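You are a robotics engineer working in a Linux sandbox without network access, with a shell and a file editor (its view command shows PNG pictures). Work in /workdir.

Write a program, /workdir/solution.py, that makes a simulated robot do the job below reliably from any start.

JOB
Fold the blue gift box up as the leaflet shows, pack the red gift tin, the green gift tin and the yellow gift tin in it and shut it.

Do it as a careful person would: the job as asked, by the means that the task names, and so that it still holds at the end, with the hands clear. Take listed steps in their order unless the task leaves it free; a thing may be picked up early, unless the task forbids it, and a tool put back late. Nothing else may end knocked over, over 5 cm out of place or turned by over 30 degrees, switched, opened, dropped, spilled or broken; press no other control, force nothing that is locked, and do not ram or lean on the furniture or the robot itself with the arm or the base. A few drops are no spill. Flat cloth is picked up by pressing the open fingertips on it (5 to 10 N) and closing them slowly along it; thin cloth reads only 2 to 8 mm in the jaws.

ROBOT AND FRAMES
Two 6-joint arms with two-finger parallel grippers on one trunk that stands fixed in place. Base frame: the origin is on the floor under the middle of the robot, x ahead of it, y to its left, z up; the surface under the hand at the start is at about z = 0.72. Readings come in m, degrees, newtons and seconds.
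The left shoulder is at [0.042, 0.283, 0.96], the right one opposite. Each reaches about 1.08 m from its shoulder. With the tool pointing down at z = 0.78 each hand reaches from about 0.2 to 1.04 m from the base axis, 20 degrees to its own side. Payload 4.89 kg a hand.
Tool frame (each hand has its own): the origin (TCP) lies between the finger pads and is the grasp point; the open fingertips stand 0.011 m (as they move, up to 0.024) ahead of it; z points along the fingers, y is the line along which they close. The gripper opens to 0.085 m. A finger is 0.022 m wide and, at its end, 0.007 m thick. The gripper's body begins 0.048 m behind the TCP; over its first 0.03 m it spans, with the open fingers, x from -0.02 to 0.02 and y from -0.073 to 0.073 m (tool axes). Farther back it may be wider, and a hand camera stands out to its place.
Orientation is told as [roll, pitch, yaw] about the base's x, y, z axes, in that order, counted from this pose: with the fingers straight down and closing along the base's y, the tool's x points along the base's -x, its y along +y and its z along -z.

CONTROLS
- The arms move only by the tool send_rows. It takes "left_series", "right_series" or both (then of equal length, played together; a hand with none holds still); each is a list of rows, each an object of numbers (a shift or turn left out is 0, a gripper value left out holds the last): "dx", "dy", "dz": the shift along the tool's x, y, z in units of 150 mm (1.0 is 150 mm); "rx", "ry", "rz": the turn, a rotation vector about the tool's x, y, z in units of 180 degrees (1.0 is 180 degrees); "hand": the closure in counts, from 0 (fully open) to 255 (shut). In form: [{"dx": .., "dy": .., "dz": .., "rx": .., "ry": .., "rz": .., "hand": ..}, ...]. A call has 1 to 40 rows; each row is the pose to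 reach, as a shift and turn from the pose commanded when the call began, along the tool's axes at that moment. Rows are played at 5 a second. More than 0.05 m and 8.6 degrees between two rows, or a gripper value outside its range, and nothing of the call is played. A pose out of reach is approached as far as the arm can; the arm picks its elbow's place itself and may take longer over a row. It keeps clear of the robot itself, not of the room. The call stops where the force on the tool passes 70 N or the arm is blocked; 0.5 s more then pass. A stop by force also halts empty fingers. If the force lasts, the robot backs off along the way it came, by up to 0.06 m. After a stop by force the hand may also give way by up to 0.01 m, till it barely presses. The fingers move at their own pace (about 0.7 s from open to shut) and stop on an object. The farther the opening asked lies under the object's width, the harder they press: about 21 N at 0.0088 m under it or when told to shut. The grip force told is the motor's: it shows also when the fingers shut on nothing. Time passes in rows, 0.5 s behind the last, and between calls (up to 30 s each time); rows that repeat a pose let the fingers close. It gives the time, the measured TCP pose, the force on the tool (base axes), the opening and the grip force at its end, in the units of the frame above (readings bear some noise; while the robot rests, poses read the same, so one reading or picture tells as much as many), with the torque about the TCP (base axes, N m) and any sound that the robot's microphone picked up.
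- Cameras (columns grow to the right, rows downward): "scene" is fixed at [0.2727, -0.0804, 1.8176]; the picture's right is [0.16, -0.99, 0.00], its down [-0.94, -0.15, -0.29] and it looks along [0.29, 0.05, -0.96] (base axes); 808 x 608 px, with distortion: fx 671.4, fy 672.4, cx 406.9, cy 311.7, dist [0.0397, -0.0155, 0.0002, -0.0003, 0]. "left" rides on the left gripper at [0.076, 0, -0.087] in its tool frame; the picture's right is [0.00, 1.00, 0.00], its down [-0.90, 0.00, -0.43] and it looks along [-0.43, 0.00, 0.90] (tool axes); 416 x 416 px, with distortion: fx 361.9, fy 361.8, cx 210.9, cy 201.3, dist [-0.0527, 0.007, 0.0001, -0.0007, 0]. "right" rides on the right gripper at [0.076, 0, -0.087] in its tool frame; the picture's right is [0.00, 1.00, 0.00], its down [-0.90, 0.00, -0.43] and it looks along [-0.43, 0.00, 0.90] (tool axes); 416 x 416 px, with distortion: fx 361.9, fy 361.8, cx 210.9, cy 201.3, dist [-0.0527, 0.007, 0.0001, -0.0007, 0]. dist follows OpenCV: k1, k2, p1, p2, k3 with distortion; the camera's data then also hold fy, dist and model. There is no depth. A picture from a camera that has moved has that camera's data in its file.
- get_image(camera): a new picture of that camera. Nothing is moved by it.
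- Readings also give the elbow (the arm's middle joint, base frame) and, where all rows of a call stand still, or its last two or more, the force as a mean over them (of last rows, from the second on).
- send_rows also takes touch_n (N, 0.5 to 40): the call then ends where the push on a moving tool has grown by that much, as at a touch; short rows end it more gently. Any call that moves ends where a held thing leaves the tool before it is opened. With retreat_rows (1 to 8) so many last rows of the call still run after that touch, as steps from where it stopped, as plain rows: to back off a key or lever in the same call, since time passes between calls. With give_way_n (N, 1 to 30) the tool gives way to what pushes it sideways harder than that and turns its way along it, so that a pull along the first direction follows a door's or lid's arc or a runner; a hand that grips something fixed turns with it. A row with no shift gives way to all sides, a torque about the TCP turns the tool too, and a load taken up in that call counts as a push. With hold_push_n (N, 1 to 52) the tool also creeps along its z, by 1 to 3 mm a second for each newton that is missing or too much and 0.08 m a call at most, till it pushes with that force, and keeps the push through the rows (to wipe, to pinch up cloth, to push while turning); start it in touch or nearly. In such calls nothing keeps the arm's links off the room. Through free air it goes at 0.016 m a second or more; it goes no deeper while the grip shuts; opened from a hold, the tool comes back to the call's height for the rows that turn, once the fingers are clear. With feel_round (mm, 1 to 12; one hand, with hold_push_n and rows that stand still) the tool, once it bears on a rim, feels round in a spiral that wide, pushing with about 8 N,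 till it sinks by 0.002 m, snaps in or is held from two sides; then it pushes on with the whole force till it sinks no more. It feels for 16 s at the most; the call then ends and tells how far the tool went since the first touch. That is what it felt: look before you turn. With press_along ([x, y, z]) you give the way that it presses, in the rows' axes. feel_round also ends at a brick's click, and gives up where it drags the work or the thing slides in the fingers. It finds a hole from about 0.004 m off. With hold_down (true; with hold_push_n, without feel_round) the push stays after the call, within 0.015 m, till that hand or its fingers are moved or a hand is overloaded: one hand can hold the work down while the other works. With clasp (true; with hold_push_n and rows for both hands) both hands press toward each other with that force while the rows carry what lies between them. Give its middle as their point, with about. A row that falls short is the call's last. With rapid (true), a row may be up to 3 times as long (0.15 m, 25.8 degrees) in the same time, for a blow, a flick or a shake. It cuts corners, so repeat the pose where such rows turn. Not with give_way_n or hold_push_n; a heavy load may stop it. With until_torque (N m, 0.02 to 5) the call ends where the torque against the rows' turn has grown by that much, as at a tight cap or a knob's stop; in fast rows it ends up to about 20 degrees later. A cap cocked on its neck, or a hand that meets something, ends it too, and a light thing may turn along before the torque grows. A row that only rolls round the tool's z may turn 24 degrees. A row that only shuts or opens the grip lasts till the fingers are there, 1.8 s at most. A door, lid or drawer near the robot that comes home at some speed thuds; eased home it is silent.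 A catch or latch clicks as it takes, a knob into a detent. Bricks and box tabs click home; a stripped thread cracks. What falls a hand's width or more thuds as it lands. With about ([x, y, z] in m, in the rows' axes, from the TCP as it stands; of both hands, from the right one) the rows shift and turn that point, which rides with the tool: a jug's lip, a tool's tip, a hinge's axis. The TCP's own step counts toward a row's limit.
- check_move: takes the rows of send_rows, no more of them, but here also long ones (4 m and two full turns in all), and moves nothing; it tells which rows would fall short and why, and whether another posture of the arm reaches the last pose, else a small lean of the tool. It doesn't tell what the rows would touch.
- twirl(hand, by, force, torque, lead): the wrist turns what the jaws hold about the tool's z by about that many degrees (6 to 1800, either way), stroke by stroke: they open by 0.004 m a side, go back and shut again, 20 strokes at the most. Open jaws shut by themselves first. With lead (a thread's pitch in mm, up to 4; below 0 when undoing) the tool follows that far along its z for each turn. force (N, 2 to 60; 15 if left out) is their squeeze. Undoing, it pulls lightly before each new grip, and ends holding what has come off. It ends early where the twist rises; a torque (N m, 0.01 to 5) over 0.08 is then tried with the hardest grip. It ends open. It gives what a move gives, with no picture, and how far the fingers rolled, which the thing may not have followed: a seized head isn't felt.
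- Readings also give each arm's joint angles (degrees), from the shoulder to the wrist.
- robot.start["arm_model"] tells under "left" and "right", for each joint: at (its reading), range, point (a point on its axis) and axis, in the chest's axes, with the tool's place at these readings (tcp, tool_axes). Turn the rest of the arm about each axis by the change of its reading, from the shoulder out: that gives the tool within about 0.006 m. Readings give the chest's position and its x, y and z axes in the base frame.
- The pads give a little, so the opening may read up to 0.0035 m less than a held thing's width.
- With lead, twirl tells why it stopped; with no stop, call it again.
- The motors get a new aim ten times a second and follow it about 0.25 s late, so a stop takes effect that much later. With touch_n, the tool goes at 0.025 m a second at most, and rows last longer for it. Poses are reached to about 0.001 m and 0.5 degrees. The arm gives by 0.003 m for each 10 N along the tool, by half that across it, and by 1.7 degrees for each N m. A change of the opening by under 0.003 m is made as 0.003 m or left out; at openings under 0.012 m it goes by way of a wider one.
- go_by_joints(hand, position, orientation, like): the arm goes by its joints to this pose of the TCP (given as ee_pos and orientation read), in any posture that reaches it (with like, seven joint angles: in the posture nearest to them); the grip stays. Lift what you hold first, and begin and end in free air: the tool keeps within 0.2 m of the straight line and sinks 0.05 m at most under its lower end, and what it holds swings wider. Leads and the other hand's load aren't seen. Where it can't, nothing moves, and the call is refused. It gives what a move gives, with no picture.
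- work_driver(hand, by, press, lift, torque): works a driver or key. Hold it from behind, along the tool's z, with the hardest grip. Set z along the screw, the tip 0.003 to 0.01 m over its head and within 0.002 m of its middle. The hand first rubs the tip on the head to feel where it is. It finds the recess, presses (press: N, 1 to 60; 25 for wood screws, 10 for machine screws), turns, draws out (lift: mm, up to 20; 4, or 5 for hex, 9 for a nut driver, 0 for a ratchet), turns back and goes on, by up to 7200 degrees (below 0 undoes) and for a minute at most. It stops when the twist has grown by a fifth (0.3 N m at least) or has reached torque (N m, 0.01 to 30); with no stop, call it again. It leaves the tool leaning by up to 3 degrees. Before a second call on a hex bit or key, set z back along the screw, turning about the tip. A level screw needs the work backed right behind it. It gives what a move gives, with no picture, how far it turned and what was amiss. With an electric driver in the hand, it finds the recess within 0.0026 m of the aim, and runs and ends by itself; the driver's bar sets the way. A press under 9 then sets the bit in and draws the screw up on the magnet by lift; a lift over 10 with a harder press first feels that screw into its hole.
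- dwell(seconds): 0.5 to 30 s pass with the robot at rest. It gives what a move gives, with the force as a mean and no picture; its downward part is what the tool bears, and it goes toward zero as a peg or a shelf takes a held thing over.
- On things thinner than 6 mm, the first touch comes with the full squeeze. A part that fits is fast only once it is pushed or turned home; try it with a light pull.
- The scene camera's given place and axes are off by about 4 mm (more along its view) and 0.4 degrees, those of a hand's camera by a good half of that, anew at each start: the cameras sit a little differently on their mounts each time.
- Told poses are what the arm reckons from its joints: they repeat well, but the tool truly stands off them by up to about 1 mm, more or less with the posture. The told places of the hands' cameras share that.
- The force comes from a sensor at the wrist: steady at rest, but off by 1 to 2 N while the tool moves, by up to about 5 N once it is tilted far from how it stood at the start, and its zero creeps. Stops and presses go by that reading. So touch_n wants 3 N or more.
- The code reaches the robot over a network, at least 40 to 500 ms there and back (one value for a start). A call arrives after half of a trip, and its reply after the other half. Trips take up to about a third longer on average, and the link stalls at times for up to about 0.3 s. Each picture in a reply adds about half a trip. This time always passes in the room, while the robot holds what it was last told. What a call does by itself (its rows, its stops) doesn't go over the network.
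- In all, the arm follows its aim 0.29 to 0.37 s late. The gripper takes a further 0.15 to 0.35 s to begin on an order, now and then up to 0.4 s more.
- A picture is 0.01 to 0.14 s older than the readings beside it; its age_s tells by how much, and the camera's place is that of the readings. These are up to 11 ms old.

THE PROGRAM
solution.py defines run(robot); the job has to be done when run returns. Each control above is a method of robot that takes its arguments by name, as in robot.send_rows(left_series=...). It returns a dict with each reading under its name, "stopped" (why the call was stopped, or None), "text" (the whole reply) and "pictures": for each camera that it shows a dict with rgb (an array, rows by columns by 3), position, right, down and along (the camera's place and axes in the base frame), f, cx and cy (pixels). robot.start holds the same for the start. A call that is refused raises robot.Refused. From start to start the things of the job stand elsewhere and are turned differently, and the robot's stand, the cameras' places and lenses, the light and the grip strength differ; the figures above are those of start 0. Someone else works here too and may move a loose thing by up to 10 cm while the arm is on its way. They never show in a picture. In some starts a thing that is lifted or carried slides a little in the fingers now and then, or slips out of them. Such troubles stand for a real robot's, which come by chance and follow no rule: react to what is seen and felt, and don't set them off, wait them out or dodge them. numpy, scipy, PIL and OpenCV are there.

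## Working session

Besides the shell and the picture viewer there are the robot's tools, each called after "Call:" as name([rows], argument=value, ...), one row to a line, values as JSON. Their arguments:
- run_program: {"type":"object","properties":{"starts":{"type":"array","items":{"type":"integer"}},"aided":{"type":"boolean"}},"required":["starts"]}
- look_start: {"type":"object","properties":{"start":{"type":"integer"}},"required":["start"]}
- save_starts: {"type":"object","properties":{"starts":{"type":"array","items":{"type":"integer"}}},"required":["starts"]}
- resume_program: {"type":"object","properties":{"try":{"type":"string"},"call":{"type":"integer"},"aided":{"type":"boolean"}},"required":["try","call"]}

Start 0 reads:
time: 0.0
left_ee_pos: [0.6476, 0.2096, 1.0016]
left_orientation: [0.0, 0.0, 0.0]
left_force: [0.0, 0.0, 0.0]
left_torque: [0.0, 0.0, 0.0]
left_width: 0.0853
left_grip_force: 0.1
left_joint angles: [7.3, 18.7, 0.0, 89.0, 107.6, 90.0, 7.3]
left_elbow: [0.194, 0.3962, 1.363]
right_ee_pos: [0.6416, -0.3601, 0.9652]
right_orientation: [0.0, 0.0, 0.0]
right_force: [0.0, 0.0, 0.0]
right_torque: [0.0, 0.0, 0.0]
right_width: 0.0853
right_grip_force: 0.1
right_joint angles: [-7.4, 15.3, 0.0, 99.2, 114.5, 90.0, -7.4]
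right_elbow: [0.172, -0.427, 1.3699]
chest position: [-0.0, -0.0, 0.9602]
chest axes: [[1.0, 0.0, 0.0], [0.0, 1.0, 0.0], [0.0, 0.0, 1.0]]
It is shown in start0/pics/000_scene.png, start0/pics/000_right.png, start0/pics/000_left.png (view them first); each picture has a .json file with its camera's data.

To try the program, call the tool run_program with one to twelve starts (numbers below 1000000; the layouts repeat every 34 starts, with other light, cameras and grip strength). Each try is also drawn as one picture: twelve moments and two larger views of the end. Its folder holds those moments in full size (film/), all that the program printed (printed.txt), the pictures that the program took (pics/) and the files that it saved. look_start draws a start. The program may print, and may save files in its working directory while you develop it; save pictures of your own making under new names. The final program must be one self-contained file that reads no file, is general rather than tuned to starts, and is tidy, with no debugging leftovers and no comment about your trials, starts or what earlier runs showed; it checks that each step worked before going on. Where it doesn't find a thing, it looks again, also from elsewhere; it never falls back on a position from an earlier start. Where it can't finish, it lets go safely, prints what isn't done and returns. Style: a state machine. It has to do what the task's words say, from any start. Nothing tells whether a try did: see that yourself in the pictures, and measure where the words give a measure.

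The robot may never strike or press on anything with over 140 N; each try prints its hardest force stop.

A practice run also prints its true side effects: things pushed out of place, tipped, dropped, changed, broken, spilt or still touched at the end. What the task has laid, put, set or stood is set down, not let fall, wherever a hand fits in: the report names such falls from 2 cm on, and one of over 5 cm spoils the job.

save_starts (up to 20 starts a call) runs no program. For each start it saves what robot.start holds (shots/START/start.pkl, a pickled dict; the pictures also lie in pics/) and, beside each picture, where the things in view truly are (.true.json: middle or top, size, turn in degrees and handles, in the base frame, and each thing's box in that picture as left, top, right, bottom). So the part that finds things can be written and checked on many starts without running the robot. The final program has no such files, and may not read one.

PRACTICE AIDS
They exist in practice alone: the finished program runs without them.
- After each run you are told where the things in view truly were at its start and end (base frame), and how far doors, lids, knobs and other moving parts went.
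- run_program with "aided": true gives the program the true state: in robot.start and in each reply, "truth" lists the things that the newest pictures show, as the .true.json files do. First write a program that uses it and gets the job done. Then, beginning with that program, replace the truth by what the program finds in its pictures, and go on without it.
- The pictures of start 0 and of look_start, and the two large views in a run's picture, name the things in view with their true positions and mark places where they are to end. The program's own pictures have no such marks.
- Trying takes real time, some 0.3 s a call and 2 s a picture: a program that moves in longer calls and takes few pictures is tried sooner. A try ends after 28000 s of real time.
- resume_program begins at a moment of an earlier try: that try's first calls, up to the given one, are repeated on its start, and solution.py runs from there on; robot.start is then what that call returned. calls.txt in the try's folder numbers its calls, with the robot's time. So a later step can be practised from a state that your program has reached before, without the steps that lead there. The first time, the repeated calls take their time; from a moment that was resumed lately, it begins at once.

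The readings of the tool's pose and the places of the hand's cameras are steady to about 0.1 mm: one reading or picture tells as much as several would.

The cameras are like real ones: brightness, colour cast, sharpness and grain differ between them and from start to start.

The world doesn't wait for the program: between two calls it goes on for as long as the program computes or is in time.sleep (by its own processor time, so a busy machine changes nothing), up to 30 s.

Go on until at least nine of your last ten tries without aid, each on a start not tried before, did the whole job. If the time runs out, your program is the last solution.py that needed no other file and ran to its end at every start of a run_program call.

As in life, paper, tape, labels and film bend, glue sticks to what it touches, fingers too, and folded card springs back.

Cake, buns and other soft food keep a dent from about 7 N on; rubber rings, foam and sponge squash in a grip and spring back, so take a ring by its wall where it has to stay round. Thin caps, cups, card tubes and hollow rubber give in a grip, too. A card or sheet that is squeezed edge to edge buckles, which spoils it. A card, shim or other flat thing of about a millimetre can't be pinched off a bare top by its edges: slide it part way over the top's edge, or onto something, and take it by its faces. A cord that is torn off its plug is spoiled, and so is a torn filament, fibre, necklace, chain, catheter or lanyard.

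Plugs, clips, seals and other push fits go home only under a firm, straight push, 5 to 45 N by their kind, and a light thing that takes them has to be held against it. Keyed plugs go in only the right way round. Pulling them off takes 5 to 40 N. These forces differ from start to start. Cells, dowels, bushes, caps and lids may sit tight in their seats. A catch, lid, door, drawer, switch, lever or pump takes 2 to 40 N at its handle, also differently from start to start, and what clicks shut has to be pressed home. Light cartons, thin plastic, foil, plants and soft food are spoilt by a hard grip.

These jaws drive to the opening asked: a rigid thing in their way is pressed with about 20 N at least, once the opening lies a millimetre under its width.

```bash
cd /workdir; ls -laR . | head -50; cat start0/pics/*.json; nproc; free -g; python3 -V
```

```text
.:
total 16
drwxr-xr-x  4 agent agent 4096 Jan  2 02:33 .
drwxr-xr-x 22 root  root  4096 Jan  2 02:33 ..
drwxr-xr-x  2 agent agent 4096 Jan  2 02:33 pics
drwxr-xr-x  3 agent agent 4096 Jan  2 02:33 start0

./pics:
total 8
drwxr-xr-x 2 agent agent 4096 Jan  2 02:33 .
drwxr-xr-x 4 agent agent 4096 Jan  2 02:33 ..

./start0:
total 12
drwxr-xr-x 3 agent agent 4096 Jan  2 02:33 .
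drwxr-xr-x 4 agent agent 4096 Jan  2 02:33 ..
drwxr-xr-x 2 agent agent 4096 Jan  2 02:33 pics

./start0/pics:
total 1180
drwxr-xr-x 2 agent agent   4096 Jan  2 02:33 .
drwxr-xr-x 3 agent agent   4096 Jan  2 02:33 ..
-rw-r--r-- 1 agent agent    272 Jan  1  1970 000_left.json
-rw-r--r-- 1 agent agent 214666 Jan  1  1970 000_left.png
-rw-r--r-- 1 agent agent    272 Jan  1  1970 000_right.json
-rw-r--r-- 1 agent agent 224977 Jan  1  1970 000_right.png
-rw-r--r-- 1 agent agent    277 Jan  1  1970 000_scene.json
-rw-r--r-- 1 agent agent 745116 Jan  1  1970 000_scene.png
{"position": [0.571, 0.2091, 1.089], "right": [0.0009, 1.0, 0.0001], "down": [0.9033, -0.0008, 0.4292], "along": [0.4292, -0.0003, -0.9033], "f": 361.9, "cx": 210.9, "cy": 201.3, "fy": 361.8, "dist": [-0.0527, 0.007, 0.0001, -0.0007, 0], "model": "radial", "age_s": 0.044}{"position": [0.5658, -0.3598, 1.0527], "right": [0.0012, 1.0, 0.0], "down": [0.9028, -0.0011, 0.4301], "along": [0.4301, -0.0005, -0.9028], "f": 361.9, "cx": 210.9, "cy": 201.3, "fy": 361.8, "dist": [-0.0527, 0.007, 0.0001, -0.0007, 0], "model": "radial", "age_s": 0.038}{"position": [0.2727, -0.0804, 1.8176], "right": [0.1616, -0.9869, 0.0], "down": [-0.9432, -0.1544, -0.294], "along": [0.2901, 0.0475, -0.9558], "f": 671.4, "cx": 406.9, "cy": 311.7, "fy": 672.4, "dist": [0.0397, -0.0155, 0.0002, -0.0003, 0], "model": "radial", "age_s": 0.019}2
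               total        used        free      shared  buff/cache   available
Mem:               3           0           3           0           0           3
Swap:              0           0           0
Python 3.13.15
```

View /workdir/start0/pics/000_scene.png

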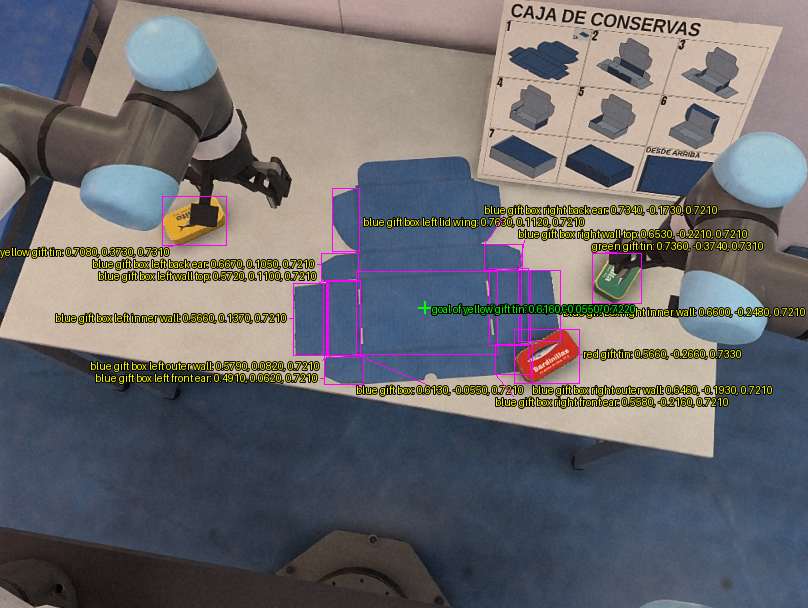

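View /workdir/start0/pics/000_right.png

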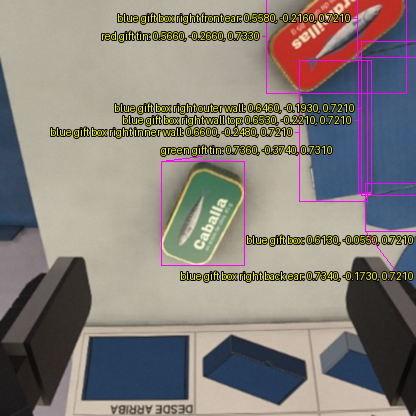

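View /workdir/start0/pics/000_left.png

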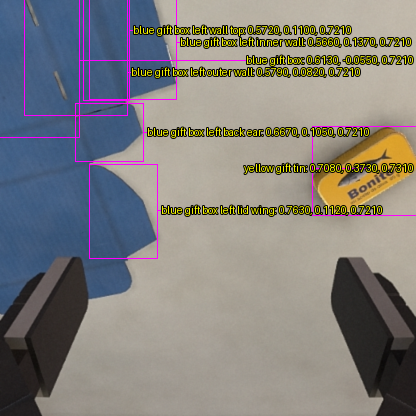

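Call:
save_starts(starts=[0,1,2,3,4,5,6,7,8,9,10,11,12,13,14,15,16,17,18,19])

```text
shots/0: start.pkl, pics/000_scene.true.json, pics/000_right.true.json, pics/000_left.true.json
shots/1: start.pkl, pics/000_scene.true.json, pics/000_right.true.json, pics/000_left.true.json
shots/2: start.pkl, pics/000_scene.true.json, pics/000_right.true.json, pics/000_left.true.json
shots/3: start.pkl, pics/000_scene.true.json, pics/000_right.true.json, pics/000_left.true.json
shots/4: start.pkl, pics/000_scene.true.json, pics/000_right.true.json, pics/000_left.true.json
shots/5: start.pkl, pics/000_scene.true.json, pics/000_right.true.json, pics/000_left.true.json
shots/6: start.pkl, pics/000_scene.true.json, pics/000_right.true.json, pics/000_left.true.json
shots/7: start.pkl, pics/000_scene.true.json, pics/000_right.true.json, pics/000_left.true.json
shots/8: start.pkl, pics/000_scene.true.json, pics/000_right.true.json, pics/000_left.true.json
shots/9: start.pkl, pics/000_scene.true.json, pics/000_right.true.json, pics/000_left.true.json
shots/10: start.pkl, pics/000_scene.true.json, pics/000_right.true.json, pics/000_left.true.json
shots/11: start.pkl, pics/000_scene.true.json, pics/000_right.true.json, pics/000_left.true.json
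shots/12: start.pkl, pics/000_scene.true.json, pics/000_right.true.json, pics/000_left.true.json
shots/13: start.pkl, pics/000_scene.true.json, pics/000_right.true.json, pics/000_left.true.json
shots/14: start.pkl, pics/000_scene.true.json, pics/000_right.true.json, pics/000_left.true.json
shots/15: start.pkl, pics/000_scene.true.json, pics/000_right.true.json, pics/000_left.true.json
shots/16: start.pkl, pics/000_scene.true.json, pics/000_right.true.json, pics/000_left.true.json
shots/17: start.pkl, pics/000_scene.true.json, pics/000_right.true.json, pics/000_left.true.json
shots/18: start.pkl, pics/000_scene.true.json, pics/000_right.true.json, pics/000_left.true.json
shots/19: start.pkl, pics/000_scene.true.json, pics/000_right.true.json, pics/000_left.true.json
```

```bash
cd /workdir; ls -R shots/0; cat shots/0/pics/000_scene.true.json; python3 -c "
import pickle
d=pickle.load(open('shots/0/start.pkl','rb'))
for k,v in d.items():
    if k!='pictures': print(k,v)
for k,v in d['pictures'].items(): print(k,{a:(b if a!='rgb' else b.shape) for a,b in v.items()})
"; pip list 2>/dev/null
```

```text
shots/0:
pics
start.pkl

shots/0/pics:
000_left.json
000_left.png
000_left.true.json
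000_right.json
000_right.png
000_right.true.json
000_scene.json
000_scene.png
000_scene.true.json
{"time_s": 0.0, "things": [{"name": "blue gift box", "centre": [0.613, -0.055, 0.721], "size": [0.231, 0.132, 0.002], "yaw": -76.0, "tilt": 0, "foot_top_z": [0.72, 0.722], "box": [356, 271, 497, 354]}, {"name": "red gift tin", "centre": [0.566, -0.266, 0.733], "size": [0.102, 0.054, 0.022], "yaw": -50.0, "tilt": 3, "foot_top_z": [0.72, 0.745], "box": [514, 329, 579, 383]}, {"name": "blue gift box inside", "top": [0.616, -0.055, 0.722], "size": [0.192, 0.106], "yaw": -76.0}, {"name": "green gift tin", "centre": [0.736, -0.374, 0.731], "size": [0.102, 0.054, 0.022], "yaw": 156.0, "tilt": 0, "foot_top_z": [0.72, 0.742], "box": [592, 253, 641, 303]}, {"name": "yellow gift tin", "centre": [0.708, 0.373, 0.731], "size": [0.102, 0.054, 0.022], "yaw": 127.0, "tilt": 0, "foot_top_z": [0.72, 0.742], "box": [162, 196, 226, 245]}, {"name": "blue gift box right inner wall", "centre": [0.66, -0.248, 0.721], "handles": [[0.664, -0.265, 0.721]], "moves": "turns", "axis": [-0.97, -0.24, 0.0], "pivot": [0.653, -0.223, 0.721], "now": 0.0, "shut_open": [90.0, 0.0], "box": [521, 270, 560, 341]}, {"name": "blue gift box right wall top", "centre": [0.653, -0.221, 0.721], "moves": "turns", "axis": [-0.97, -0.24, 0.0], "pivot": [0.652, -0.218, 0.721], "now": 0.0, "shut_open": [90.0, 0.0], "box": [518, 270, 530, 341]}, {"name": "blue gift box right outer wall", "centre": [0.646, -0.193, 0.721], "moves": "turns", "axis": [-0.97, -0.24, 0.0], "pivot": [0.64, -0.168, 0.721], "now": -0.0, "shut_open": [90.0, 0.0], "box": [489, 268, 528, 345]}, {"name": "blue gift box right front ear", "centre": [0.558, -0.216, 0.721], "handles": [[0.568, -0.239, 0.721]], "moves": "turns", "axis": [-0.97, -0.24, 0.0], "pivot":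 [0.55, -0.188, 0.721], "now": -0.0, "shut_open": [90.0, 0.0], "box": [495, 344, 532, 374]}, {"name": "blue gift box left back ear", "centre": [0.667, 0.105, 0.721], "handles": [[0.657, 0.128, 0.721]], "moves": "turns", "axis": [0.97, 0.24, 0.0], "pivot": [0.675, 0.077, 0.721], "now": 0.0, "shut_open": [90.0, 0.0], "box": [321, 253, 358, 281]}, {"name": "blue gift box left inner wall", "centre": [0.566, 0.137, 0.721], "handles": [[0.561, 0.154, 0.721]], "moves": "turns", "axis": [0.97, 0.24, 0.0], "pivot": [0.572, 0.112, 0.721], "now": -0.0, "shut_open": [90.0, 0.0], "box": [293, 283, 327, 355]}, {"name": "blue gift box left wall top", "centre": [0.572, 0.11, 0.721], "moves": "turns", "axis": [0.97, 0.24, 0.0], "pivot": [0.573, 0.108, 0.721], "now": -0.0, "shut_open": [90.0, 0.0], "box": [323, 283, 328, 355]}, {"name": "blue gift box left outer wall", "centre": [0.579, 0.082, 0.721], "moves": "turns", "axis": [0.97, 0.24, 0.0], "pivot": [0.585, 0.057, 0.721], "now": -0.0, "shut_open": [90.0, 0.0], "box": [326, 280, 360, 357]}, {"name": "blue gift box left lid wing", "centre": [0.763, 0.112, 0.721], "handles": [[0.774, 0.132, 0.721]], "moves": "turns", "axis": [0.97, 0.24, 0.0], "pivot": [0.764, 0.092, 0.721], "now": 0.0, "shut_open": [90.0, 0.0], "box": [332, 188, 359, 251]}, {"name": "blue gift box right back ear", "centre": [0.734, -0.173, 0.721], "handles": [[0.736, -0.198, 0.721]], "moves": "turns", "axis": [-0.97, -0.24, 0.0], "pivot": [0.729, -0.144, 0.721], "now": 0.0, "shut_open": [90.0, 0.0], "box": [484, 244, 522, 270]}, {"name": "blue gift box left front ear", "centre": [0.491, 0.062, 0.721], "handles": [[0.489, 0.087, 0.721]], "moves": "turns", "axis": [0.97, 0.24, 0.0], "pivot": [0.496, 0.033, 0.721], "now": 0.0, "shut_open": [90.0, 0.0], "box": [324, 355, 363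, 384]}]}stopped None
text time: 0.0
left_ee_pos: [0.6476, 0.2096, 1.0016]
left_orientation: [0.0, 0.0, 0.0]
left_force: [0.0, 0.0, 0.0]
left_torque: [0.0, 0.0, 0.0]
left_width: 0.0853
left_grip_force: 0.1
left_joint angles: [7.3, 18.7, 0.0, 89.0, 107.6, 90.0, 7.3]
left_elbow: [0.194, 0.3962, 1.363]
right_ee_pos: [0.6416, -0.3601, 0.9652]
right_orientation: [0.0, 0.0, 0.0]
right_force: [0.0, 0.0, 0.0]
right_torque: [0.0, 0.0, 0.0]
right_width: 0.0853
right_grip_force: 0.1
right_joint angles: [-7.4, 15.3, 0.0, 99.2, 114.5, 90.0, -7.4]
right_elbow: [0.172, -0.427, 1.3699]
chest position: [-0.0, -0.0, 0.9602]
chest axes: [[1.0, 0.0, 0.0], [0.0, 1.0, 0.0], [0.0, 0.0, 1.0]]
time 0.0
left_ee_pos [0.6476, 0.2096, 1.0016]
left_orientation [0.0, 0.0, 0.0]
left_force [0.0, 0.0, 0.0]
left_torque [0.0, 0.0, 0.0]
left_width 0.0853
left_grip_force 0.1
left_joint angles [7.3, 18.7, 0.0, 89.0, 107.6, 90.0, 7.3]
left_elbow [0.194, 0.3962, 1.363]
right_ee_pos [0.6416, -0.3601, 0.9652]
right_orientation [0.0, 0.0, 0.0]
right_force [0.0, 0.0, 0.0]
right_torque [0.0, 0.0, 0.0]
right_width 0.0853
right_grip_force 0.1
right_joint angles [-7.4, 15.3, 0.0, 99.2, 114.5, 90.0, -7.4]
right_elbow [0.172, -0.427, 1.3699]
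chest position [-0.0, -0.0, 0.9602]
chest axes [[1.0, 0.0, 0.0], [0.0, 1.0, 0.0], [0.0, 0.0, 1.0]]
arm_model {'left': {'at': [7.3, 18.69, 0.0, 88.98, 107.64, 90.01, 7.31], 'range': [[-170.0, 170.0], [-95.0, 112.0], [0.0, 0.0], [2.0, 164.0], [-66.0, 273.0], [-170.0, 170.0], [-175.0, 175.0]], 'point': [[0.06, 0.42, 0.0], [0.0425, 0.2831, 0.0], [0.0425, 0.2831, 0.0], [0.1942, 0.3957, 0.4026], [0.5647, 0.3483, 0.2836], [0.5485, 0.2223, 0.2836], [0.6477, 0.2096, 0.1835]], 'axis': [[0.0, 0.0, -1.0], [0.1271, 0.9919, 0.0], [0.0, 0.0, 0.0], [0.1271, 0.9919, 0.0], [-0.1271, -0.9919, 0.0], [0.9919, -0.1271, -0.0007], [0.0006, -0.0002, 1.0]], 'slides': [False, False, False, False, False, False, False], 'tcp': [0.6476, 0.2096, 0.0415], 'tool_axes': [[-1.0, -0.0001, 0.0006], [-0.0001, 1.0, 0.0002], [-0.0006, 0.0002, -1.0]]}, 'right': {'at': [-7.38, 15.34, 0.0, 99.15, 114.51, 90.0, -7.38], 'range': [[-170.0, 170.0], [-95.0, 112.0], [0.0, 0.0], [2.0, 164.0], [-66.0, 273.0], [-170.0, 170.0], [-175.0, 175.0]], 'point': [[0.06, -0.42, 0.0], [0.0777, -0.2831, 0.0], [0.0777, -0.2831, 0.0], [0.1724, -0.4275, 0.4099], [0.5262, -0.4733, 0.2473], [0.5425, -0.3473, 0.2473], [0.6417, -0.3602, 0.1474]], 'axis': [[0.0, 0.0, 1.0], [0.1284, 0.9917, 0.0], [0.0, 0.0, 0.0], [0.1284, 0.9917, 0.0], [-0.1284, -0.9917, 0.0], [-0.9917, 0.1284, -0.0002], [0.0002, 0.0, -1.0]], 'slides': [False, False, False, False, False, False, False], 'tcp': [0.6417, -0.3602, 0.0053], 'tool_axes': [[-1.0, 0.0, -0.0002], [0.0, 1.0, 0.0], [0.0002, 0.0, -1.0]]}}
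scene {'position': array([ 0.2727, -0.0804,  1.8176]), 'right': array([ 0.1616, -0.9869,  0.    ]), 'down': array([-0.9432, -0.1544, -0.294 ]), 'along': array([ 0.2901,  0.0475, -0.9558]), 'f': 671.4, 'cx': 406.9, 'cy': 311.7, 'fy': 672.4, 'dist': array([ 0.0397, -0.0155,  0.0002, -0.0003,  0.    ]), 'model': 'radial', 'age_s': 0.019, 'rgb': (608, 808, 3)}
right {'position': array([ 0.5658, -0.3598,  1.0527]), 'right': array([0.0012, 1.    , 0.    ]), 'down': array([ 0.9028, -0.0011,  0.4301]), 'along': array([ 4.301e-01, -5.000e-04, -9.028e-01]), 'f': 361.9, 'cx': 210.9, 'cy': 201.3, 'fy': 361.8, 'dist': array([-0.0527,  0.007 ,  0.0001, -0.0007,  0.    ]), 'model': 'radial', 'age_s': 0.038, 'rgb': (416, 416, 3)}
left {'position': array([0.571 , 0.2091, 1.089 ]), 'right': array([9.e-04, 1.e+00, 1.e-04]), 'down': array([ 9.033e-01, -8.000e-04,  4.292e-01]), 'along': array([ 4.292e-01, -3.000e-04, -9.033e-01]), 'f': 361.9, 'cx': 210.9, 'cy': 201.3, 'fy': 361.8, 'dist': array([-0.0527,  0.007 ,  0.0001, -0.0007,  0.    ]), 'model': 'radial', 'age_s': 0.044, 'rgb': (416, 416, 3)}
```

Call:
save_starts(starts=[20,21,22,23,24,25,26,27,28,29,30,31,32,33])

```text
shots/20: start.pkl, pics/000_scene.true.json, pics/000_right.true.json, pics/000_left.true.json
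shots/21: start.pkl, pics/000_scene.true.json, pics/000_right.true.json, pics/000_left.true.json
shots/22: start.pkl, pics/000_scene.true.json, pics/000_right.true.json, pics/000_left.true.json
shots/23: start.pkl, pics/000_scene.true.json, pics/000_right.true.json, pics/000_left.true.json
shots/24: start.pkl, pics/000_scene.true.json, pics/000_right.true.json, pics/000_left.true.json
shots/25: start.pkl, pics/000_scene.true.json, pics/000_right.true.json, pics/000_left.true.json
shots/26: start.pkl, pics/000_scene.true.json, pics/000_right.true.json, pics/000_left.true.json
shots/27: start.pkl, pics/000_scene.true.json, pics/000_right.true.json, pics/000_left.true.json
shots/28: start.pkl, pics/000_scene.true.json, pics/000_right.true.json, pics/000_left.true.json
shots/29: start.pkl, pics/000_scene.true.json, pics/000_right.true.json, pics/000_left.true.json
shots/30: start.pkl, pics/000_scene.true.json, pics/000_right.true.json, pics/000_left.true.json
shots/31: start.pkl, pics/000_scene.true.json, pics/000_right.true.json, pics/000_left.true.json
shots/32: start.pkl, pics/000_scene.true.json, pics/000_right.true.json, pics/000_left.true.json
shots/33: start.pkl, pics/000_scene.true.json, pics/000_right.true.json, pics/000_left.true.json
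```

```bash
cd /workdir; mkdir -p v; python3 -c "
import pickle,numpy as np,cv2
from PIL import Image
for g in range(3):
    ims=[]
    for s in range(g*12,g*12+12):
        if s<34:
            d=pickle.load(open(f'shots/{s}/start.pkl','rb'))
            im=cv2.resize(d['pictures']['scene']['rgb'],(505,380),interpolation=cv2.INTER_AREA)
            cv2.putText(im,str(s),(5,25),0,0.9,(255,255,0),2)
        else: im=np.zeros((380,505,3),np.uint8)
        ims.append(im)
    Image.fromarray(np.vstack([np.hstack(ims[i*4:i*4+4]) for i in range(3)])).save(f'v/m{g}.png')
d=pickle.load(open('shots/0/start.pkl','rb'))
im=d['pictures']['scene']['rgb']
Image.fromarray(cv2.resize(im[0:210,470:790],None,fx=4,fy=4,interpolation=cv2.INTER_CUBIC)).save('v/leaf.png')
Image.fromarray(cv2.resize(im[140:400,280:600],None,fx=4,fy=4,interpolation=cv2.INTER_CUBIC)).save('v/blank.png')
"
```

```text
(no output)
```

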